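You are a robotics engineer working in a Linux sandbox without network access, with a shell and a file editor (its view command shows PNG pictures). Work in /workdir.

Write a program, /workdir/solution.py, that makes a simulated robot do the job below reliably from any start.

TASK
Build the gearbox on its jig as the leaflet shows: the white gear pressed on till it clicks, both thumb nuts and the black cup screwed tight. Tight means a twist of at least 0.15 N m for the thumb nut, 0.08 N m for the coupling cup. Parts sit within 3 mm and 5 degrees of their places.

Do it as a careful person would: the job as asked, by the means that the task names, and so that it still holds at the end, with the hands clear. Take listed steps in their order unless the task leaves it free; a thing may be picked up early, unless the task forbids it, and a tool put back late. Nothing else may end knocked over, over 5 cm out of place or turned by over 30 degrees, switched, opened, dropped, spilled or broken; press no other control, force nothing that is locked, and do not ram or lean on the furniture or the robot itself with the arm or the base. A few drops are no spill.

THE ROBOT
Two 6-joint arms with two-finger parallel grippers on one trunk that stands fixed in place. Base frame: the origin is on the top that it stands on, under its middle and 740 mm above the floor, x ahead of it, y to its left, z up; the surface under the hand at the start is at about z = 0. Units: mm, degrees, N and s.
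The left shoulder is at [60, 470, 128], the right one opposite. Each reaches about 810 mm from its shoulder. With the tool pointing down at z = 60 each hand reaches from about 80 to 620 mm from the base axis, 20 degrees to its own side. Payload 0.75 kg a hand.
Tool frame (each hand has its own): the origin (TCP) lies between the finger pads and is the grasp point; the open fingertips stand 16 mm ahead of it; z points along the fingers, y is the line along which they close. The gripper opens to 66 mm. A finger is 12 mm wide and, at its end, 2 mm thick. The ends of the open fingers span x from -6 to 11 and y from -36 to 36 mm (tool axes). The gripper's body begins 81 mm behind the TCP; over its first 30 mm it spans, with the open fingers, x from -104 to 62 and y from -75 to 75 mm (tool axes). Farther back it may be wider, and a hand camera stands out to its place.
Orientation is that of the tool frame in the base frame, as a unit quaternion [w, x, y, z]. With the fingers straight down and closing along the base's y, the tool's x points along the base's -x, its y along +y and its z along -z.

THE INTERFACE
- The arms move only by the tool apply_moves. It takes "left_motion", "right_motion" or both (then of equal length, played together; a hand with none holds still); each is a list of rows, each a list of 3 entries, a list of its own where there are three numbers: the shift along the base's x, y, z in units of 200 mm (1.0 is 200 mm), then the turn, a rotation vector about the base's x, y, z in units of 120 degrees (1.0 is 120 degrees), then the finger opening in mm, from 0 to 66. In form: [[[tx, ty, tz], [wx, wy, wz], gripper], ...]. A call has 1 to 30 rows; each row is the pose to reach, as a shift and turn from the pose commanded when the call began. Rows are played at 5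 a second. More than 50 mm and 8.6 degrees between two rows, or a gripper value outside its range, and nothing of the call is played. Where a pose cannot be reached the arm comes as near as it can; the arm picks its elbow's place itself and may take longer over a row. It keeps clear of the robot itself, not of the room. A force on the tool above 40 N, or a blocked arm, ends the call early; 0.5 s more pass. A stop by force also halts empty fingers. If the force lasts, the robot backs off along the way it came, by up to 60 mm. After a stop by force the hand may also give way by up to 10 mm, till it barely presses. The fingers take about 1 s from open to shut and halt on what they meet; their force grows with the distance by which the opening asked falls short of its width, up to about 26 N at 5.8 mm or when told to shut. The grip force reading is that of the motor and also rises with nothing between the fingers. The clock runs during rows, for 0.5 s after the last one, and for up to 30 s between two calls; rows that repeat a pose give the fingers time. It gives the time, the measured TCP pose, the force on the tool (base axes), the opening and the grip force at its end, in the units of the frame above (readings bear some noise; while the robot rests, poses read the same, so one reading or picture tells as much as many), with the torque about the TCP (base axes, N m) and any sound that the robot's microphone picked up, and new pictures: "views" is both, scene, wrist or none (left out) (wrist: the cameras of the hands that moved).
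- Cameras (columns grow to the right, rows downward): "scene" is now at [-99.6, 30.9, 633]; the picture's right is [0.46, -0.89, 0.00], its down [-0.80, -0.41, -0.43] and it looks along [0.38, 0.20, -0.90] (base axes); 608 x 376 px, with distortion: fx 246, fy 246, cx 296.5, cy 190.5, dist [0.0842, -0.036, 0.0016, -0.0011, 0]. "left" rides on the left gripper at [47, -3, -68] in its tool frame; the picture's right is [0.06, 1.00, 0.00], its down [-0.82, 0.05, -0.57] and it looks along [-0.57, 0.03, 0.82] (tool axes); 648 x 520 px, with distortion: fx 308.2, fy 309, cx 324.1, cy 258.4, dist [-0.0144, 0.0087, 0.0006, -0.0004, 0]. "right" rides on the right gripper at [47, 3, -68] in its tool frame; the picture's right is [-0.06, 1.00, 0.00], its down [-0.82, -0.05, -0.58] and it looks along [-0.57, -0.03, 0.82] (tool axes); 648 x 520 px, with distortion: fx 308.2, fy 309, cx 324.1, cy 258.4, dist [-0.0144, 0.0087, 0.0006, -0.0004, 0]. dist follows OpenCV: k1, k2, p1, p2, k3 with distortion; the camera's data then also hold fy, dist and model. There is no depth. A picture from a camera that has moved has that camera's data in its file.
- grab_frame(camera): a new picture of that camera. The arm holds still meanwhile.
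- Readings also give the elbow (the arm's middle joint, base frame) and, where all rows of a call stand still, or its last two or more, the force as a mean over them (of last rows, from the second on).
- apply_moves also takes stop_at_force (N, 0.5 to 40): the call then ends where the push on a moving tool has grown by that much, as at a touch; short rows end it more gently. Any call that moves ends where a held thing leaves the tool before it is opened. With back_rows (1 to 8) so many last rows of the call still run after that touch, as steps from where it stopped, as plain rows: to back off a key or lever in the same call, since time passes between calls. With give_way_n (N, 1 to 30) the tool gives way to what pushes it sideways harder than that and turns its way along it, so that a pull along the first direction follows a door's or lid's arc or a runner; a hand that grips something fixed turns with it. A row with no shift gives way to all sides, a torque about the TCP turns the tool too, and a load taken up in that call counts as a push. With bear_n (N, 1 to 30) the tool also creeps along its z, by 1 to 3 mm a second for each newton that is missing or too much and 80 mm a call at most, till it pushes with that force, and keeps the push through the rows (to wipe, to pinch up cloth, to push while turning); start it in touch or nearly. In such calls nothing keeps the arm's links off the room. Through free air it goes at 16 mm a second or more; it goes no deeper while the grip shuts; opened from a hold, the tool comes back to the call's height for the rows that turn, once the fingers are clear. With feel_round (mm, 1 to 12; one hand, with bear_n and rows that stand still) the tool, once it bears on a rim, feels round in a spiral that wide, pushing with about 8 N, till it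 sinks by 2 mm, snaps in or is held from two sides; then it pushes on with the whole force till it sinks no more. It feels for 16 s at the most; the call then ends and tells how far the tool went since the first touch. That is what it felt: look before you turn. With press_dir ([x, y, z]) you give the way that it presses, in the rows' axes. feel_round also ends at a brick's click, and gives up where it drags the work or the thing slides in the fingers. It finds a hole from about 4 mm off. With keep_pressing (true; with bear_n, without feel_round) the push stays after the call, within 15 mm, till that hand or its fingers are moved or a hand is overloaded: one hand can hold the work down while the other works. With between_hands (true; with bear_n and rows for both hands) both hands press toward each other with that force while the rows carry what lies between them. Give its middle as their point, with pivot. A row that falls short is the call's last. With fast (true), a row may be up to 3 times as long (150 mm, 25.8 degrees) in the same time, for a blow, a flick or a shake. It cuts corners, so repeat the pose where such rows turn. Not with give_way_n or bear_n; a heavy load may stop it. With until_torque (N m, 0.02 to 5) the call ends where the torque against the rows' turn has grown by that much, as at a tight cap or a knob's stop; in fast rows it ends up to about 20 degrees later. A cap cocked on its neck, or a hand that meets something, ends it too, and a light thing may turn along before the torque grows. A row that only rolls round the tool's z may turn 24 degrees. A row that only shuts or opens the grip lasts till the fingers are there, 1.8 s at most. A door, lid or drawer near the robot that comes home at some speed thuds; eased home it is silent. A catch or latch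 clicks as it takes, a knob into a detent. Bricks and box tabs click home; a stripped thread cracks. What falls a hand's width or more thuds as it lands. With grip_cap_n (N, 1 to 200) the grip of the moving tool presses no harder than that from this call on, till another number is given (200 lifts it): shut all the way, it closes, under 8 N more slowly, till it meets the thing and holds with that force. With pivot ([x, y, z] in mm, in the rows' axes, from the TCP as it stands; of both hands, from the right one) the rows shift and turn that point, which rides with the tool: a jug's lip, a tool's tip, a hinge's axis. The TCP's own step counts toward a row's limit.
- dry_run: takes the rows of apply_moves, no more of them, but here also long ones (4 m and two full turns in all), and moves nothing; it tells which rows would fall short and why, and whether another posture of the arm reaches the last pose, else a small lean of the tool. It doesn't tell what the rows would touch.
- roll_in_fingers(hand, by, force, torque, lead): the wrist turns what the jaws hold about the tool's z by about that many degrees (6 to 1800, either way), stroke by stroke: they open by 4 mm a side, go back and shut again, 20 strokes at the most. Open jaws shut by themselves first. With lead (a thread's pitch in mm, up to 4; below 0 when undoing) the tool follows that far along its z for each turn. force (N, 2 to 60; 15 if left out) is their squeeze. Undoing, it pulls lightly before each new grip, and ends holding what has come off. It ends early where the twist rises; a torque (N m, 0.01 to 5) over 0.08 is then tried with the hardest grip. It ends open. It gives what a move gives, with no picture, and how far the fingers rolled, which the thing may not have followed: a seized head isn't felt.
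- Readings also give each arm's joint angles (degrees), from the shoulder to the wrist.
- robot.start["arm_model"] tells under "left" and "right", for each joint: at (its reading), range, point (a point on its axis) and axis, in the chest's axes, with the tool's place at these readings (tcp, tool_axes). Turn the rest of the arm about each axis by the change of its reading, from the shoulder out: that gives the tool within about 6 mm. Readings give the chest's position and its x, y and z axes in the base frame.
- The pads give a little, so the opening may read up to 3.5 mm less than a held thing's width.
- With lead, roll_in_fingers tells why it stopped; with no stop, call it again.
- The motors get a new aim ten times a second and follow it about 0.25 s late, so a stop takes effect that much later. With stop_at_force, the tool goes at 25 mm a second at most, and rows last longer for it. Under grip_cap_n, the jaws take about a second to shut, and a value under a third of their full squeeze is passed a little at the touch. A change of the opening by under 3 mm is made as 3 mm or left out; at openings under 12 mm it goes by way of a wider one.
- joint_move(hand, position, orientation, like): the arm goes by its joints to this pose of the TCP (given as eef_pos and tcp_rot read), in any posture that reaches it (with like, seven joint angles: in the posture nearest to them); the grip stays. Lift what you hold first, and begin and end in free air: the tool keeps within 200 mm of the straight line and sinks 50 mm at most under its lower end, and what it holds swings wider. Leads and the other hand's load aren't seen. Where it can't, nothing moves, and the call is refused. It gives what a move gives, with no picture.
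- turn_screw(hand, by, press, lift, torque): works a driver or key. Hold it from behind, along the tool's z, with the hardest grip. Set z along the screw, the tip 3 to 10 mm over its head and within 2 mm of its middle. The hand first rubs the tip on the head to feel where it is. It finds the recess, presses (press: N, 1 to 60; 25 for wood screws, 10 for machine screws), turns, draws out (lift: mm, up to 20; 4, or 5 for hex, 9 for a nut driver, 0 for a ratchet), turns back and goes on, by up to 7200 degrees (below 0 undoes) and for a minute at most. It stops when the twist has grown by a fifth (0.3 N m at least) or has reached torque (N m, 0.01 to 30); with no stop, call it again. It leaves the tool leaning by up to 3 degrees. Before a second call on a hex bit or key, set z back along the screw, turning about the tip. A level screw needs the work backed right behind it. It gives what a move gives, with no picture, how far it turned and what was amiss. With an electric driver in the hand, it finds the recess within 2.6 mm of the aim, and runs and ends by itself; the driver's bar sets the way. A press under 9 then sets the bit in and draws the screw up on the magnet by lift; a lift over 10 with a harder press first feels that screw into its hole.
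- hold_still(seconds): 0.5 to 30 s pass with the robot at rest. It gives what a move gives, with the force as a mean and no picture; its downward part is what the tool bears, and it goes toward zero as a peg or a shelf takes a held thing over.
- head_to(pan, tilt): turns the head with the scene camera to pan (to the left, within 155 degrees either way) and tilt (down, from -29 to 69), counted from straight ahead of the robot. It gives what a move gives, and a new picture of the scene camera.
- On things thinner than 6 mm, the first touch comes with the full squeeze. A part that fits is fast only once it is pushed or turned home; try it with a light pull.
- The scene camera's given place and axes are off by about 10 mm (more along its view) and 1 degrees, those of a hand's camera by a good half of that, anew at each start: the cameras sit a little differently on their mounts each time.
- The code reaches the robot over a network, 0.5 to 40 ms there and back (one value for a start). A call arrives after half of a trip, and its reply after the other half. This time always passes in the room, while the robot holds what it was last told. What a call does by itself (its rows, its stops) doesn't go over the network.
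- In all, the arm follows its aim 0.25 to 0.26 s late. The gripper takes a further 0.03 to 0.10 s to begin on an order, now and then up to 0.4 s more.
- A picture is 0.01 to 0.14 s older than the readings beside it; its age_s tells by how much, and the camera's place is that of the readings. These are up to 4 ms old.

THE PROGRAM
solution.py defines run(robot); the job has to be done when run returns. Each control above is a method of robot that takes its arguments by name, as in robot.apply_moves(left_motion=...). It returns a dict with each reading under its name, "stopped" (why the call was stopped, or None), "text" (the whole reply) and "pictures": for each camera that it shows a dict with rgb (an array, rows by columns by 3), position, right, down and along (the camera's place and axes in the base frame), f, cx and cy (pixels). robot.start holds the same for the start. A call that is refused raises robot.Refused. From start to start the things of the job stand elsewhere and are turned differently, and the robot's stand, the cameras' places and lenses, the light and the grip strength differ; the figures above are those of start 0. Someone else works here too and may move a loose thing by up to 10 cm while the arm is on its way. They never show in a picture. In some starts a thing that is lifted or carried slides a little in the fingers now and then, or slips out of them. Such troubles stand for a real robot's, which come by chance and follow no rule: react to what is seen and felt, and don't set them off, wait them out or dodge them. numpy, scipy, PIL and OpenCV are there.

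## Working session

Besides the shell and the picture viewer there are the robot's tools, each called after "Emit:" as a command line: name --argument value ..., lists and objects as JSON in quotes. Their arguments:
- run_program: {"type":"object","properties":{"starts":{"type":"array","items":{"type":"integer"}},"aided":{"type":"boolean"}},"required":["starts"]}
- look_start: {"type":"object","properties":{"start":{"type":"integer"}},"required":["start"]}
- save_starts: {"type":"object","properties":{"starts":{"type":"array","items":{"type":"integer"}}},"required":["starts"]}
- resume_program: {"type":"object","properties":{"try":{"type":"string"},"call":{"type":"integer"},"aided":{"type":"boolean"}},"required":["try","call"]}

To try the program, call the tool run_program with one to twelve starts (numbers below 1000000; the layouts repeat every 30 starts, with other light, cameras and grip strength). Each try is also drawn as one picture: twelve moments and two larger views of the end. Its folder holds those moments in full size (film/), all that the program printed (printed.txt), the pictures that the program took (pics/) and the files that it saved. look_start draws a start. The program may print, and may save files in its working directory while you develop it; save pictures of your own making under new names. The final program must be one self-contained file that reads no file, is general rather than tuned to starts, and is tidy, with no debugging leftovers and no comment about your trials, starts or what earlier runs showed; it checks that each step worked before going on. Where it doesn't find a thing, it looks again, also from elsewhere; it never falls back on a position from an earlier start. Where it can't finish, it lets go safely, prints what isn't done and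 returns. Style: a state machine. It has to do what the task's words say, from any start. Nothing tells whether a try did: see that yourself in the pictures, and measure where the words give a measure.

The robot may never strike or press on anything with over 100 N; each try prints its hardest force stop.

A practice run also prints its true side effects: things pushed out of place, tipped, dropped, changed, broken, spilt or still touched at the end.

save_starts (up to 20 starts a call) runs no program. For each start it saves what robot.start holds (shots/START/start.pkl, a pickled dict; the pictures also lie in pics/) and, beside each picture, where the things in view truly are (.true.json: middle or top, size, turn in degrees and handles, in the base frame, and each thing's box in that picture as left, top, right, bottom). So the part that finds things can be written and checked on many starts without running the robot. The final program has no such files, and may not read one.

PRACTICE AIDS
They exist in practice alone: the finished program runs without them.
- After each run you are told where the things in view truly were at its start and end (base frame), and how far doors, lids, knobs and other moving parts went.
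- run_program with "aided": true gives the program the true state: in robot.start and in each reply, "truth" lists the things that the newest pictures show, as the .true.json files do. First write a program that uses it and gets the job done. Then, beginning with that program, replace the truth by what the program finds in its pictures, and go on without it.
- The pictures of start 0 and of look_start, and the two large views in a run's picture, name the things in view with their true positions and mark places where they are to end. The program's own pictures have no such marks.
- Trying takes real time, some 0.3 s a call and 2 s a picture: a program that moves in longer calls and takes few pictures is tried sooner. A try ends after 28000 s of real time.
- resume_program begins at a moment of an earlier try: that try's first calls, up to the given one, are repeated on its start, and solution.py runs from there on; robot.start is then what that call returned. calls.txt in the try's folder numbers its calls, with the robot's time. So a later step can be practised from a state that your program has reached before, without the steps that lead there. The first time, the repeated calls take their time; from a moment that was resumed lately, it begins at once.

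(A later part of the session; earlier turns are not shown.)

```bash
cd /workdir && cat src/10_geometry.py src/20_vision.py
```

```text
from collections import Counter

import cv2
import numpy as np
from scipy.spatial import ConvexHull
from scipy.spatial.transform import Rotation


# ---------------------------------------------------------------- geometry

UP = np.array([0.0, 0.0, 1.0])
inverse = np.linalg.inv
norm = np.linalg.norm


def turn(vector):
    """Rotation matrix of a rotation vector in degrees."""
    return cv2.Rodrigues(np.radians(np.asarray(vector, float)))[0]


def turn_vector(matrix):
    return Rotation.from_matrix(matrix).as_rotvec(degrees=True)


def pose(position=(0, 0, 0), rotation=None):
    frame = np.eye(4)
    frame[:3, 3] = position
    if rotation is not None:
        frame[:3, :3] = rotation
    return frame


def flat_pose(x, y, yaw=0.0, z=0.0):
    return pose((x, y, z), turn(yaw * UP))


def apply(frame, points):
    return np.asarray(points, float) @ frame[:3, :3].T + frame[:3, 3]


def shifted(frame, by):
    return pose(by) @ frame


def gap_between(start, end):
    """The shift and the turn from one pose to another."""
    return np.r_[end[:3, 3] - start[:3, 3], turn_vector(end[:3, :3] @ start[:3, :3].T)]


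def unit(vector):
    return vector / max(norm(vector), 1e-9)


def wrap(angle):
    return (angle + 180) % 360 - 180


def heading(vector):
    return np.degrees(np.arctan2(vector[1], vector[0]))


def direction(angle):
    return np.array([np.cos(np.radians(angle)), np.sin(np.radians(angle)), 0.0])


def swing(start, end):
    """Rotation vector of the shortest turn from one direction to another."""
    axis = np.cross(start, end)
    return unit(axis) * np.degrees(np.arctan2(norm(axis), np.dot(start, end)))


def tilt_of(frame):
    return norm(swing(UP, frame[:3, 2]))


def upright(frame):
    """Whether the frame's z is about plumb, either way up."""
    return abs(frame[2, 2]) > 0.99


def pointing_down(yaw, lean=(0, 0, 0)):
    """Tool axes with the camera looking toward yaw, leaned by a rotation vector."""
    return turn(lean) @ turn(yaw * UP) @ np.diag([-1.0, 1.0, -1.0])


def lean_toward(bearing, angle):
    """The lean that swings the fingertips toward a bearing."""
    return -angle * direction(bearing + 90)


def grid(*axes):
    return np.stack(np.meshgrid(*axes, indexing="ij"), -1).reshape(-1, len(axes)).astype(float)


def jacobian(function, x, step=1e-3):
    base = function(x)
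    return base, np.stack([(function(x + step * e) - base) / step for e in np.eye(len(x))], -1)


class Solid:
    """A convex body, kept as its corners and its bounding planes."""

    def __init__(self, corners):
        self.corners = np.asarray(corners, float)
        self.planes = np.unique(ConvexHull(self.corners).equations.round(5), axis=0)

    def distance(self, points):
        """How far each point is outside, at least."""
        return (points @ self.planes[:, :3].T + self.planes[:, 3]).max(1)

    def hides(self, points, eye):
        """Which points have this body between them and the eye."""
        start = points @ self.planes[:, :3].T + self.planes[:, 3]
        slope = eye @ self.planes[:, :3].T + self.planes[:, 3] - start
        crossing = -start / np.where(abs(slope) < 1e-9, 1e-9, slope)
        enter = np.where(slope < 0, crossing, 0).max(1).clip(0)
        leave = np.where(slope >= 0, crossing, 1).min(1).clip(None, 1)
        return (leave - enter) * norm(eye - points, axis=1) > 0.5


def box(x, y, z):
    return Solid(grid(x, y, z))


def cylinder(radius, bottom, top, at=(0, 0)):
    rim = [np.add(at, radius * direction(a)[:2]) for a in range(0, 360, 20)]
    return Solid([(*p, z) for p in rim for z in (bottom, top)])


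def distances(points, bodies):
    """How far each point is from the nearest of some (pose, solids) bodies."""
    return np.min([solid.distance(apply(inverse(frame), points))
                   for frame, solids in bodies for solid in solids], axis=0)


def skyline(points, bodies, margin):
    """The height of the bodies under each point, each ringed by a margin and a slope."""
    top = np.zeros(len(points))
    for frame, solids in bodies:
        for solid in solids:
            heights = apply(frame, solid.corners)[:, 2]
            level = apply(inverse(frame), points * (1, 1, 0) + heights.mean() * UP)
            top = np.maximum(top, heights.max() - 1.5 * (solid.distance(level) - margin).clip(0))
    return top
# ---------------------------------------------------------------- pictures and outlines
# An outline is an array with a row for each sample: point, tangent and contrast.
# Seen from the camera, the inside lies to the left of the tangent.

ANY, DARK, LIGHT, BLUE, NOT_BLUE, RED, NOT_RED, YELLOW, GREY, DULL, CRIMSON = range(11)
CONTRASTS = np.array([
    [0, 0, 0], [0.5, 0.5, 0.3], [-0.5, -0.5, -0.3], [1.2, 0, -0.8], [-1.2, 0, 0.8],
    [-1.3, 1.3, 0], [1.3, -1.3, 0], [-0.4, -0.4, 1.5], [1.2, 0, -1.2], [1.2, -0.3, -0.3],
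    [-0.85, 1.3, 0],
], np.float32)
FAINTEST_EDGE = 7.0
TIP = 15.5
PAD_X = 3.0


def samples(points, tangents, contrast):
    return np.column_stack([points, np.broadcast_to(tangents, np.shape(points)),
                            np.full(len(points), contrast)])


def line(start, end, contrast, count):
    start, end = np.asarray(start, float), np.asarray(end, float)
    share = (np.arange(count)[:, None] + 1) / (count + 1)
    return samples(start + share * (end - start), unit(end - start), contrast)


def ring(radius, z, contrast, count, at=(0, 0)):
    angle = np.arange(count) * 2 * np.pi / count
    cos, sin = np.cos(angle), np.sin(angle)
    points = np.column_stack([at[0] + radius * cos, at[1] + radius * sin, np.full(count, z)])
    return samples(points, np.column_stack([-sin, cos, 0 * cos]), contrast)


def rectangle(x, y, z, contrast, spacing):
    corners = np.array([(x[0], y[0], z), (x[1], y[0], z), (x[1], y[1], z), (x[0], y[1], z)])
    return np.vstack([line(a, b, contrast, max(2, int(norm(b - a) / spacing)))
                      for a, b in zip(corners, np.roll(corners, -1, 0))])


def facing(outline, eye):
    """Which samples of a level outline top a wall that the eye can see."""
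    return ((eye - outline[:, :3]) * np.cross(outline[:, 3:6], UP)).sum(1) > 0


def either_side(outline, eye):
    """A level outline, run the other way round where the eye is under it."""
    outline = outline.copy()
    outline[outline[:, 2] > eye[2], 3:6] *= -1
    return outline


def near_half(outline, eye):
    return ((eye - outline[:, :3]) * outline[:, :3])[:, :2].sum(1) > 0


def silhouette(top, bottom, eye, in_front=facing):
    """The outer edge of a prism's two ends, from the outline of its top."""
    wall, foot = in_front(top, eye), top.copy()
    foot[:, 2] = bottom
    return either_side(np.vstack([top[wall != (eye[2] > top[:, 2])], foot[wall != (eye[2] < bottom)]]), eye)


def end_face(top, bottom, eye):
    """The marks on whichever end is turned to the eye."""
    slant = 0.2 * norm(eye[:2])
    return either_side(np.vstack([top[eye[2] > top[:, 2] + slant], bottom[eye[2] < bottom[:, 2] - slant]]), eye)


def both_ends(top, bottom, eye):
    foot = top.copy()
    foot[:, 2] = bottom
    return end_face(top, foot, eye)


def flanks(radius, bottom, top, contrast, count, eye, at=(0, 0)):
    """The two sides of an upright cylinder."""
    toward = eye[:2] - at
    if norm(toward) < 1.5 * radius:
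        return np.zeros((0, 7))
    half = np.degrees(np.arccos(radius / norm(toward)))
    right, left = (at + radius * direction(heading(toward) + s * half)[:2] for s in (1, -1))
    return np.vstack([line((*right, bottom), (*right, top), contrast, count),
                      line((*left, top), (*left, bottom), contrast, count)])


def drum(radius, bottom, top, contrast, count, eye, at=(0, 0)):
    return np.vstack([silhouette(ring(radius, top, contrast, count, at), bottom, eye),
                      flanks(radius, bottom, top, contrast, int((top - bottom) / 3), eye, at)])


def finger_outline(gap):
    corners = np.array([(14.2, 12.7, -10), (9.2, 1.95, 15), (9.2, 0, 15), (-0.7, 0, 15.1),
                        (-16.9, 4.5, -29.9)]) + (0, gap / 2, 0)
    edges = []
    for side in (-1, 1):
        for first, count in ((0, 14), (2, 5), (3, 14)):
            ends = corners[first:first + 2] * (1, side, 1)
            edges.append(line(*ends[::side], DARK, count))
    return np.vstack(edges)


def finger_solids(gap):
    blade = np.vstack([grid((-1.2, 9.9), (-0.2, 2.6), (15.6,)), grid((-29, 25), (6, 36), (-60,))])
    root = grid((-28, 30), (2.5, 50), (-60, -44))
    return [Solid((corners + (0, gap / 2, 0)) * (1, side, 1))
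            for corners in (blade, root) for side in (-1, 1)]


class View:
    """A hand camera's picture with the joint angles at which it was taken."""

    def __init__(self, arm, picture, joints, gap):
        self.arm, self.picture, self.joints, self.gap = arm, picture, joints, gap
        self.rgb, self.correction = picture["rgb"], np.eye(4)
        self.size = np.array(self.rgb.shape[1::-1])
        self.focal = np.array([picture["f"], picture.get("fy", picture["f"])])
        self.centre = np.array([picture["cx"], picture["cy"]]) - 0.5
        self.distortion = np.asarray(picture.get("dist", np.zeros(5)), float)
        self.fingers = finger_solids(gap)

    @property
    def tool(self):
        return self.correction @ self.arm.tool_at(self.joints)

    @property
    def camera(self):
        return self.tool @ self.arm.mount

    def pixels(self, points):
        """Projects points that are given in the camera's frame."""
        flat = (points[..., :2] / points[..., 2:].clip(1e-3)).clip(-3, 3)
        x, y = flat[..., 0], flat[..., 1]
        k1, k2, p1, p2 = self.distortion[:4]
        r = x * x + y * y
        gain = 1 + k1 * r + k2 * r * r
        return self.centre + self.focal * np.stack(
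            [x * gain + 2 * p1 * x * y + p2 * (r + 2 * x * x),
             y * gain + p1 * (r + 2 * y * y) + 2 * p2 * x * y], -1)

    def project(self, points):
        return self.pixels(apply(inverse(self.camera), points))

    def on_plane(self, pixels, z):
        """Where the rays of these pixels meet the level z."""
        flat = (np.reshape(pixels, (-1, 1, 2)) - self.centre) / self.focal
        flat = cv2.undistortPoints(flat, np.eye(3), self.distortion).reshape(-1, 2)
        camera = self.camera
        rays = np.column_stack([flat, np.ones(len(flat))]) @ camera[:3, :3].T
        return camera[:3, 3] + rays * (z - camera[2, 3]) / rays[:, 2:].clip(None, -1e-3)

    def sees(self, points, bodies=()):
        """Which points are in the picture and not behind the fingers or a (pose, solids) body."""
        pixels, eye = self.project(points), self.camera[:3, 3]
        seen = ((pixels > 3) & (pixels < self.size - 4)).all(1)
        for frame, solids in [(self.tool, self.fingers), *bodies]:
            back = inverse(frame)
            for solid in solids:
                seen &= ~solid.hides(apply(back, points), apply(back, eye))
        return seen

    def colours(self, pixels):
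        """The colours at a two-dimensional array of pixel positions."""
        pixels = pixels.astype(np.float32)
        return cv2.remap(self.rgb, pixels[..., 0], pixels[..., 1], cv2.INTER_CUBIC,
                         borderMode=cv2.BORDER_REPLICATE).astype(np.float32)


def edge_strength(change, contrast):
    """How well each outward change of colour (sample, place, rgb) suits its sample."""
    contrast = contrast.astype(int)
    signed = np.einsum("spc,sc->sp", change, CONTRASTS[contrast])
    return np.where(contrast[:, None] == ANY, 0.7 * norm(change, axis=2), signed)


def trace(view, outline, frame):
    """Pixels and outward normals of an outline whose frame is given in the camera's."""
    pixels = view.pixels(apply(frame, outline[:, :3]))
    along = view.pixels(apply(frame, outline[:, :3] + 0.1 * outline[:, 3:6])) - pixels
    along /= norm(along, axis=1)[:, None].clip(1e-9)
    return pixels, along[:, ::-1] * (-1, 1)


def edges_near(view, pixels, normals, contrast, reach):
    """Offsets along the normals and strengths of the edges near each sample."""
    steps = np.arange(-reach - 1, reach + 1.01, 0.5)
    across = pixels[:, None] + steps[None, :, None] * normals[:, None]
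    along = (normals[:, ::-1] * (-1, 1))[:, None]
    profile = sum(view.colours(across + side * along) for side in (-1, 0, 1)) / 3
    strength = edge_strength(profile[:, 2:] - profile[:, :-2], contrast)
    before, here, after = strength[:, :-2], strength[:, 1:-1], strength[:, 2:]
    peak = (here >= before) & (here > after) & (here > FAINTEST_EDGE)
    bend = (before - 2 * here + after).clip(None, -1e-6)
    return steps[2:-2] + (0.25 * (before - after) / bend).clip(-0.5, 0.5), here * peak


class Fit:
    """Fits the parameters x of place(x), a pose, so that an outline lies on the edges in the views.

    outline_for(eye) gives the outline, spread the expected size of each parameter,
    and trials a set of parameters to begin the search from. Support is the share of the
    visible outline that was found, and share the part of the outline that is visible.
    """

    def __init__(self, views, outline_for, place, spread, reaches, trials=None, solids=(), bodies=()):
        self.views, self.outline_for, self.place = views, outline_for, place
        self.solids, self.bodies = solids, bodies
        self.prior = np.diag(1 / np.square(np.asarray(spread, float)))
        self.x = np.zeros(len(spread))
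        self.support, self.share = 0.0, 0.0
        if trials is not None:
            self.search(np.pad(trials, ((0, 0), (0, len(spread) - trials.shape[1]))))
        for reach in reaches:
            self.refine(reach)
        self.pose = place(self.x)

    def linearised(self):
        """For each view the visible samples, their pixels, normals and motion with each parameter."""
        frame, slopes = jacobian(self.place, self.x)
        sights, shares = [], []
        for view in self.views:
            to_camera = inverse(view.camera)
            outline = self.outline_for(inverse(to_camera @ frame)[:3, 3])
            seen = view.sees(apply(frame, outline[:, :3]), [(frame, self.solids), *self.bodies])
            shares.append(seen.sum() / max(len(seen), 1))
            if seen.sum() >= 8:
                pixels, normals = trace(view, outline[seen], to_camera @ frame)
                motion = [view.pixels(apply(to_camera @ (frame + 1e-3 * slope), outline[seen, :3])) - pixels
                          for slope in np.moveaxis(slopes, 2, 0)]
                sights.append((view, outline[seen], pixels, normals, 1e3 * np.stack(motion, -1)))
        self.share = np.mean(shares)
        return sights

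    def search(self, trials):
        scores = [np.zeros((1, len(trials)))]
        for view, outline, pixels, normals, motion in self.linearised():
            places, step = pixels[:, None] + np.swapaxes(motion @ trials.T, 1, 2), 1.3 * normals[:, None]
            change = view.colours(places + step) - view.colours(places - step)
            scores.append(np.tanh(edge_strength(change, outline[:, 6]) / 50))
        score = np.vstack(scores).mean(0) - 0.004 * (trials @ self.prior * trials).sum(1)
        self.x = trials[np.argmax(score)].copy()

    def refine(self, reach):
        sights = [(outline, pixels, normals, motion, *edges_near(view, pixels, normals, outline[:, 6], reach))
                  for view, outline, pixels, normals, motion in self.linearised()]
        if not sights:
            self.support = 0.0
            return
        outline, pixels, normals, motion, offsets, strength = map(np.concatenate, zip(*sights))
        slopes = np.einsum("sck,sc->sk", motion, normals)
        rows, step = np.arange(len(outline)), np.zeros(len(self.x))
        for width in reach * np.array([0.8, 0.6, 0.45, 0.35, 0.3]):
            misses = offsets - (slopes @ step)[:, None]
            best = np.argmax(strength / (1 + (misses / (2 * width)) ** 2), axis=1)
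            found, miss = offsets[rows, best], misses[rows, best]
            weight = 3 * np.tanh(strength[rows, best] / 25) / (1 + (miss / width) ** 2) ** 2
            certainty = slopes.T @ (slopes * weight[:, None]) + self.prior
            step = np.linalg.solve(certainty, slopes.T @ (weight * found) - self.prior @ self.x)
        self.x = self.x + step
        tolerance = (0.27 * norm(motion[..., :3], axis=(1, 2))).clip(0.9)
        hits = (strength[rows, best] > 0) & (abs(found - slopes @ step) < tolerance)
        self.support = hits.sum() / max(len(hits), 40)
        self.matches = [a[hits] for a in (outline[:, :3], pixels + found[:, None] * normals, normals)]
        self.outline, self.hits, self.error, self.view = outline, hits, np.sqrt(np.diag(inverse(certainty))), self.views[0]  #DBG


def best_of(fits):
    return max(fits, key=lambda fit: fit.support)


def nudged(frame):
    """place(x) for a shift along the base's axes and a turn about the frame's origin."""
    def place(x):
        x = np.pad(x, (0, 6 - len(x)))
        return pose(frame[:3, 3] + x[:3], turn(x[3:]) @ frame[:3, :3])
    return place
```

```bash
cd /workdir && cat src/30_jig.py src/35_parts.py src/37_find.py
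```

```text
# ---------------------------------------------------------------- the jig
# Its frame lies on the bench under the plate's middle, with the label toward -x.

PLATE_TOP, BASE_TOP, POCKET_FLOOR, SHOULDER_TOP, POST_TOP = 8.0, 19.9, 16.0, 45.9, 68.3
INPUT_Y, OUTPUT_Y = 21.85, -15.7
POSTS_Y = (62.55, -60.25)
JIG_SOLIDS = [box((-38, 38), (-96, 96), (0, PLATE_TOP)),
              box((-20.8, 20.8), (-71.4, 73), (0, BASE_TOP)),
              *(cylinder(7.5, 0, SHOULDER_TOP, (0, y)) for y in POSTS_Y),
              *(cylinder(3.0, 0, POST_TOP, (0, y)) for y in POSTS_Y)]


def jig_outline(eye):
    parts = [silhouette(rectangle((-38, 38), (-96, 96), PLATE_TOP, BLUE, 5), 0, eye),
             rectangle((-34.74, -25.52), (-30.3, 30.2), PLATE_TOP, LIGHT, 3),
             rectangle((-20.8, 20.8), (-71.4, 73), BASE_TOP, ANY, 5)]
    for y in (INPUT_Y, OUTPUT_Y):
        parts.append(ring(13.9, BASE_TOP, ANY, 24, (0, y)))
    for y in POSTS_Y:
        parts += [ring(2.62, POST_TOP, ANY, 10, (0, y)), ring(7.4, SHOULDER_TOP, ANY, 16, (0, y)),
                  flanks(7.45, BASE_TOP, SHOULDER_TOP, ANY, 4, eye, (0, y))]
    for corner in grid((-30.15, 30.15), (-88.37, 88.37)):
        parts.append(ring(3.48, 9.7, NOT_BLUE, 8, corner))
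    return np.vstack(parts)


def blobs(mask, smallest):
    """The convex hulls of a mask's larger patches."""
    contours = cv2.findContours(mask.astype(np.uint8), cv2.RETR_EXTERNAL, cv2.CHAIN_APPROX_SIMPLE)[0]
    return [cv2.convexHull(c)[:, 0] for c in contours if cv2.contourArea(c) > smallest]


def blue_rectangles(view, z):
    """Middle, length, width and heading of each blue patch, taken to lie at the level z."""
    rgb = cv2.GaussianBlur(view.rgb, (0, 0), 1).astype(np.float32)
    blue = rgb[..., 2] - rgb[..., 0] > 0.06 * (rgb[..., 2] + rgb[..., 0]) + 3
    for hull in blobs(cv2.morphologyEx(blue.astype(np.uint8), cv2.MORPH_CLOSE, np.ones((5, 5))), 200):
        middle, (a, b), angle = cv2.minAreaRect(view.on_plane(hull, z)[:, :2].astype(np.float32))
        yield np.array(middle), max(a, b), min(a, b), angle + (0 if a > b else 90)


def fit_jig(view, guess, slack):
    """Fits the jig's whole pose, starting up to slack mm from the guess."""
    span = np.arange(-slack, slack + 0.1, 1.0)
    return Fit([view], jig_outline, nudged(guess), [slack, slack, slack] + [slack / 5] * 3,
               (9, 6, 4, 2.5, 1.5, 1.5), grid(span, span, (-slack / 2, 0, slack / 2)), JIG_SOLIDS)


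def find_jig(views):
    """The best fit of the jig in any of these views, or None."""
    fits = [fit_jig(view, flat_pose(*middle, angle + quarter), 12)
            for view in views for middle, length, width, angle in blue_rectangles(view, PLATE_TOP)
            if 160 < length < 235 and 58 < width < 110 for quarter in (90, -90)]
    fits = [fit for fit in fits if fit.support > 0.55 and fit.share > 0.5]
    return max(fits, key=lambda fit: fit.support * np.sqrt(fit.share), default=None)
# ---------------------------------------------------------------- the parts
# A part's frame lies under its middle. The bridge's y runs toward its shorter end.

BRIDGE_POCKETS_Y, BRIDGE_HOLE_Y, BRIDGE_BLOCK_Y = (20.6, -17.05), 61.4, (-36.1, 39.6)


def teeth(count, module, z, contrast):
    """The tips and flanks of a spur gear's teeth."""
    pitch = count * module / 2
    tooth = np.array([(pitch + module, 0, z, 0, 1, 0, contrast),
                      (pitch, -0.68 * module, z, 0.94, 0.34, 0, contrast),
                      (pitch, 0.68 * module, z, -0.94, 0.34, 0, contrast)])
    spins = [turn(UP * 360 * k / count) for k in range(count)]
    return np.vstack([samples(tooth[:, :3] @ s.T, tooth[:, 3:6] @ s.T, contrast) for s in spins])


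def bearing_outline(eye):
    return both_ends(np.vstack([ring(10.9, 8, RED, 48), ring(6.9, 8, NOT_RED, 32)]), 0, eye)


def spacer_outline(eye):
    bore = ring(5.05, 8, DULL, 40)
    return np.vstack([drum(7.95, 1, 8, CRIMSON, 48, eye), both_ends(bore[facing(bore, eye)], 0, eye)])


def nut_outline(eye):
    neck = np.vstack([ring(3.15, 0, DARK, 16), ring(6, 0, ANY, 24)])
    return np.vstack([drum(11.8, 3, 13, YELLOW, 48, eye), end_face(ring(3.15, 13, DARK, 24), neck, eye)])


def gear_outline(eye):
    holes = [ring(2.4, 9, DARK, 10, 13.1 * direction(a)[:2]) for a in range(0, 360, 45)]
    return both_ends(np.vstack([ring(4.95, 9, DARK, 24), *holes]), 0, eye)


def cup_outline(eye):
    return np.vstack([drum(9.8, 0, 28, DARK, 48, eye), end_face(ring(6.6, 28, DARK, 24), ring(4.2, 0, DARK, 24), eye)])


def input_shaft_outline(eye):
    parts = [both_ends(teeth(16, 1.25, 26, ANY), 12, eye), flanks(4.15, 61, 75, GREY, 8, eye),
             end_face(ring(3.5, 76, ANY, 24), ring(3.7, 0, ANY, 24), eye)]
    if norm(eye[:2]) > abs(eye[2]):
        parts += [flanks(11.1, 12, 26, ANY, 8, eye), flanks(4.8, 32, 60, ANY, 12, eye)]
    return np.vstack(parts)


def output_shaft_outline(eye):
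    if norm(eye) < 230:
        rim = silhouette(teeth(44, 1.25, 24.6, DARK), 14.8, eye, near_half)
    else:
        rim = drum(28.2, 14.8, 24.6, DARK, 80, eye)
    return np.vstack([rim, end_face(ring(3.7, 57, ANY, 32), ring(3.7, 0, ANY, 32), eye),
                      flanks(4.8, 32, 56, ANY, 10, eye)])


def bridge_outline(eye):
    rim = rectangle((-18.9, 18.9), (-72, 72), 8, BLUE, 4)
    rim[(rim[:, 1] > BRIDGE_BLOCK_Y[0]) & (rim[:, 1] < BRIDGE_BLOCK_Y[1]), 2] = 12
    parts = [silhouette(rim, 0, eye)]
    parts += [line((-19, y, 12), (19, y, 12), ANY, 8) for y in BRIDGE_BLOCK_Y]
    parts += [ring(3.15, 8, DARK, 16, (0, y)) for y in (BRIDGE_HOLE_Y, -BRIDGE_HOLE_Y)]
    for y in BRIDGE_POCKETS_Y:
        parts += [ring(6.25, 8, ANY, 20, (0, y)), ring(13.7, 12, ANY, 24, (0, y))]
    return np.vstack(parts)


class Kind:
    """What is known of a kind of part.

    The fingers close to its width, with their tips at the height tips_at, and lean against its
    axis by no more than slant when they fit it. Its look repeats with each period of spin.
    At the height middle, the first radius of each pair has more of its tint than the second.
    Besides upright, it can lie at the tilts in rests. A reversible part is the same both ways up.
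    """

    def __init__(self, name, outline, solids, width, tips_at, middle, tint, radii,
                 period=0, rests=(), slant=12, reversible=False):
        self.name, self.outline, self.solids, self.width, self.tips_at = name, outline, solids, width, tips_at
        self.middle, self.tint, self.radii = middle, np.float32(tint), radii
        self.period, self.rests, self.slant, self.reversible = period, rests, slant, reversible
        self.corners = np.vstack([solid.corners for solid in solids])
        self.radius, self.height = norm(self.corners[:, :2], axis=1).max(), self.corners[:, 2].max()

    def resting(self, spot, yaw=0.0, tilt=0.0, floor=0.0):
        """Its pose when it lies on a floor with its middle over the spot."""
        rotation = turn(yaw * UP) @ turn((0, tilt, 0))
        foot = spot[:2] - self.middle * rotation[:2, 2]
        return pose((*foot, floor - (self.corners @ rotation[2]).min()), rotation)


BEARING = Kind("bearing", bearing_outline, [cylinder(13, 0, 7.8)],
               width=25.5, tips_at=3.3, middle=7, tint=(6, -6, 0), radii=[(9, 14), (9, 4)],
               reversible=True)
SPACER = Kind("spacer", spacer_outline, [cylinder(7.8, 0, 7.8)],
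              width=15.5, tips_at=2.5, middle=5, tint=(2, -2, 0), radii=[(5, 14)],
              rests=[90], reversible=True)
NUT = Kind("thumb nut", nut_outline, [cylinder(11.3, 3.2, 12.8), cylinder(5.8, 0, 12)],
           width=23, tips_at=3, middle=10, tint=(-2, 6, -4), radii=[(7, 18)], rests=[180, 90])
GEAR = Kind("white gear", gear_outline, [cylinder(20.5, 0, 8.8)],
            width=41, tips_at=2.5, middle=9, tint=(-2, 0, 5), radii=[(8, 26), (17, 26), (8, 0)],
            period=45, reversible=True)
CUP = Kind("cup", cup_outline, [cylinder(9.5, 0, 27.8)],
           width=19, tips_at=14, middle=14, tint=(-1.2, 0, 0), radii=[(4, 22)], rests=[90, 180])
INPUT_SHAFT = Kind("input shaft", input_shaft_outline,
                   [cylinder(9.5, 12.2, 25.8), cylinder(4.6, 0, 60), cylinder(3.4, 0, 75.8)],
                   width=9, tips_at=42, middle=24, tint=(-2, 6, -4), radii=[(7, 17)],
                   period=22.5, rests=[96], slant=60)
OUTPUT_SHAFT = Kind("output shaft", output_shaft_outline, [cylinder(26.5, 14.2, 23.8), cylinder(4.6, 0, 55.8)],
                    width=9, tips_at=35, middle=20, tint=(-1.2, 0, 0), radii=[(15, 38)],
                    period=360 / 44, rests=[33, 124], slant=35)
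BRIDGE = Kind("bridge", bridge_outline, [box((-18.5, 18.5), (-71.5, 71.5), (0, 7.8))],
              width=38, tips_at=2.5, middle=8, tint=(-1, 0, 1), radii=[(12, 80)], period=360)


class Part:
    def __init__(self, kind, frame, support=1.0):
        if kind.reversible and frame[2, 2] < 0:
            frame = frame @ pose(kind.height * UP, turn((180, 0, 0)))
        self.kind, self.pose, self.support = kind, frame, support

    @property
    def spot(self):
        return apply(self.pose, self.kind.middle * UP)

    @property
    def body(self):
        return self.pose, self.kind.solids


def spun(frame, about):
    """place(x) for a shift and a turn in the frame about, and a spin round the part's own axis."""
    within = inverse(about) @ frame
    return lambda x: about @ pose(x[:3], turn(x[3:6])) @ within @ flat_pose(0, 0, x[6])


def fit_part(views, kind, guess, shift, lean=(0.1, 0.1, 0.1), about=None, bodies=()):
    """Fits a part that may be shifted and turned by about so much from the guess."""
    about = pose(apply(guess, kind.middle * UP)) if about is None else about
    step = norm(views[0].camera[:3, 3] - about[:3, 3]) / 170
    spans = [np.linspace(-s, s, 2 * int(s / size + 0.5) + 1) if s > size / 2 else [0]
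             for s, size in zip((*shift, *lean), (step, step, 7, 12, 12, 12 - kind.radius / 7))]
    toothed = 0 < kind.period < 360
    trials = grid(*spans, (-3, -1.5, 0, 1.5, 3) if toothed else [0])
    fits = [Fit(views, kind.outline, spun(guess @ flat_pose(0, 0, spin), about), [*shift, *lean, 10 if toothed else 0.1],
                (4, 3, 2, 1.5), trials, kind.solids, bodies)
            for spin in (np.arange(0, kind.period - 1, 7.5) if toothed else [0])]
    return best_of(fits)
# ---------------------------------------------------------------- finding the parts

LIKELY, SURE = 0.5, 0.7
STAND_FLOOR = 5.0
MAP_STEP = 2.0


def tint_map(kind, views, points, rank):
    """A level grid of points in a kind's tint, at that rank among the views that see each point."""
    few = points[2::5, 2::5]
    layers = []
    for view in views:
        near = norm(few - view.camera[:3, 3], axis=2) < 560
        seen = view.sees(few.reshape(-1, 3)).reshape(near.shape) & near
        seen = cv2.resize(seen.astype(np.float32), points.shape[1::-1]) > 0.99
        tint = np.log(view.colours(view.project(points)) + 12) @ kind.tint
        layers.append(np.where(seen, tint, np.nan))
    layers = np.sort(layers, axis=0)
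    place = rank * (np.isfinite(layers).sum(0) - 1).clip(0)
    tint = np.take_along_axis(layers, np.int64([np.floor(place), np.ceil(place)]), 0).mean(0)
    bench = np.median(np.append(tint[np.isfinite(tint)], 0))
    return tint.clip(bench).astype(np.float32)


def likeness(tint, radii):
    """How much more tint there is round each point at the first radii than at the second."""
    def beside(offset):
        return cv2.warpAffine(tint, pose(offset / MAP_STEP)[:2, [0, 1, 3]], tint.shape[::-1],
                              borderMode=cv2.BORDER_REPLICATE)

    excess = [beside(on * direction(a)) - beside(off * direction(a))
              for on, off in radii for a in np.arange(0, 360, 22.5)]
    return np.nan_to_num(np.tanh(excess)).mean(0)


def peaks(score, points):
    top = (score == cv2.dilate(score, np.ones((13, 13)))) & (score > 0.12)
    return list(points[top][np.argsort(-score[top])])


def spots_aloft(kind, views, points, bodies):
    """Where a kind's tint shows at any height at which the bench or a body could bear it."""
    on, off = kind.radii[0]
    highest = skyline(points.reshape(-1, 3), bodies, 0).reshape(points.shape[:2]) + kind.middle + 20
    levels = np.arange(8, 90, 9)
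    scores = np.array([
        likeness(tint_map(kind, views, points + level * UP, 0.7), [(on, 1.2 * off)])
        * (level < highest) for level in levels])
    return peaks(scores.max(0), points + levels[scores.argmax(0), None] * UP)


def nearest_views(spot, views, bodies):
    around = spot + grid((-8, 8), (-8, 8), [0])
    clear = [view for view in views if view.sees(around, bodies).all()]
    return sorted(clear, key=lambda view: norm(view.camera[:3, 3] - spot))[:4]


def confirm(kind, guesses, views, bodies):
    """The part that best fits one of these poses, with its mean support in the nearest views."""
    views = nearest_views(apply(guesses[0], kind.middle * UP), views, bodies)
    if not views:
        return Part(kind, guesses[0], 0.0)
    lean = np.array([0.1, 0.1, 10 if len(guesses) > 1 else 3 if kind is BRIDGE else 0.1])
    best = best_of(fit_part([view], kind, guess, (12, 12, 0.5), lean, bodies=bodies)
                   for view in views[:2] for guess in guesses)
    fits = [fit_part([view], kind, best.pose, (2.5, 2.5, 1), lean / 2, bodies=bodies)
            for view in views]
    return Part(kind, best.pose, np.mean([fit.support for fit in fits]))


def confirm_askew(kind, spot, views, bodies):
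    """The part that best fits near a spot, however it is tilted and whatever it lies on."""
    views = nearest_views(spot + 5 * UP, views, bodies)
    if len(views) < 2:
        return Part(kind, pose(spot), 0.0)
    guesses = [pose(spot, turn(yaw * UP) @ turn((0, tilt, 0))) @ pose(-kind.middle * UP)
               for tilt, count in zip(range(0, 181, 30), (1, 6, 10, 12, 10, 6, 1))
               for yaw in range(0, 360, 360 // count) if tilt <= 90 or not kind.reversible]
    fits = [fit_part([view], kind, guess, (9, 9, 0.5), (4, 4, 4), bodies=bodies)
            for view in views[:2] for guess in guesses]

    def in_depth(fit):
        middle = apply(fit.pose, kind.middle * UP)
        ray = pose(middle, turn(swing(UP, fit.views[0].camera[:3, 3] - middle)))
        for depth in (21, 3):
            fit = fit_part(views, kind, fit.pose, (1.5, 1.5, depth), (8, 8, 3), ray, bodies)
        corners = apply(fit.pose, kind.corners)
        sunk = -min(corners[:, 2].min(), distances(corners, bodies).min())
        return Part(kind, fit.pose, fit.support - 0.1 - 0.03 * max(0.0, sunk - 4))

    return best_of(map(in_depth, sorted(fits, key=lambda fit: -fit.support)[:12]))


def bridge_guesses(views, area):
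    """Both ways round on each blue patch of about the bridge's size."""
    found = []
    for view in views:
        for middle, length, width, angle in blue_rectangles(view, 6):
            if (125 < length < 175 and 30 < width < 65 and inside(area, middle)
                    and all(norm(middle - guess[:2, 3]) > 6 for guess in found)):
                found += [flat_pose(*middle, angle + quarter) for quarter in (90, -90)]
    return found


def inside(area, spot):
    return all(low < value < high for (low, high), value in zip(area, spot))


def find_parts(kind, count, views, area, bodies, known, thorough):
    """Up to count parts of a kind in or next to an area, other than the known ones."""
    def new(spot, others):
        return all(norm(spot - other.spot) > 12 for other in others)

    def surest(parts):
        kept = []
        for part in sorted(parts, key=lambda part: -part.support):
            if part.support > LIKELY and new(part.spot, kept + known):
                kept.append(part)
        return kept[:count]

    def lacking(parts, support):
        return sum(part.support > support for part in surest(parts)) < count

    area = [(low - 20, high + 20) for low, high in area]
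    if kind is BRIDGE:
        return surest(confirm(kind, [guess], views, bodies) for guess in bridge_guesses(views, area))
    xs, ys = (np.arange(*span, MAP_STEP) for span in area)
    points = grid(xs, ys, [0]).reshape(len(xs), len(ys), 3)
    middles = points + kind.middle * UP
    spots = peaks(likeness(tint_map(kind, views, middles, 0.5), kind.radii), middles)
    spots = [spot for spot in spots if new(spot, known)][:12]
    parts = [confirm(kind, [kind.resting(spot, floor=floor)], views, bodies)
             for spot in spots for floor in ([STAND_FLOOR, 0] if kind is INPUT_SHAFT else [0])]
    for tilt in kind.rests:
        if lacking(parts, SURE):
            yaws = range(0, 360, 20) if tilt < 180 else [0]
            parts += [confirm(kind, [kind.resting(spot, yaw, tilt) for yaw in yaws], views, bodies)
                      for spot in spots[:5]]
    if thorough and lacking(parts, 0.8):
        spots = [spot for spot in spots_aloft(kind, views, points, bodies) if new(spot, known)]
        for spot in [*(part.spot for part in surest(parts)), *spots[:7]]:
            if lacking(parts, SURE) or not new(spot, surest(parts)):
                parts.append(confirm_askew(kind, spot, views, bodies))
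    return surest(parts)
```

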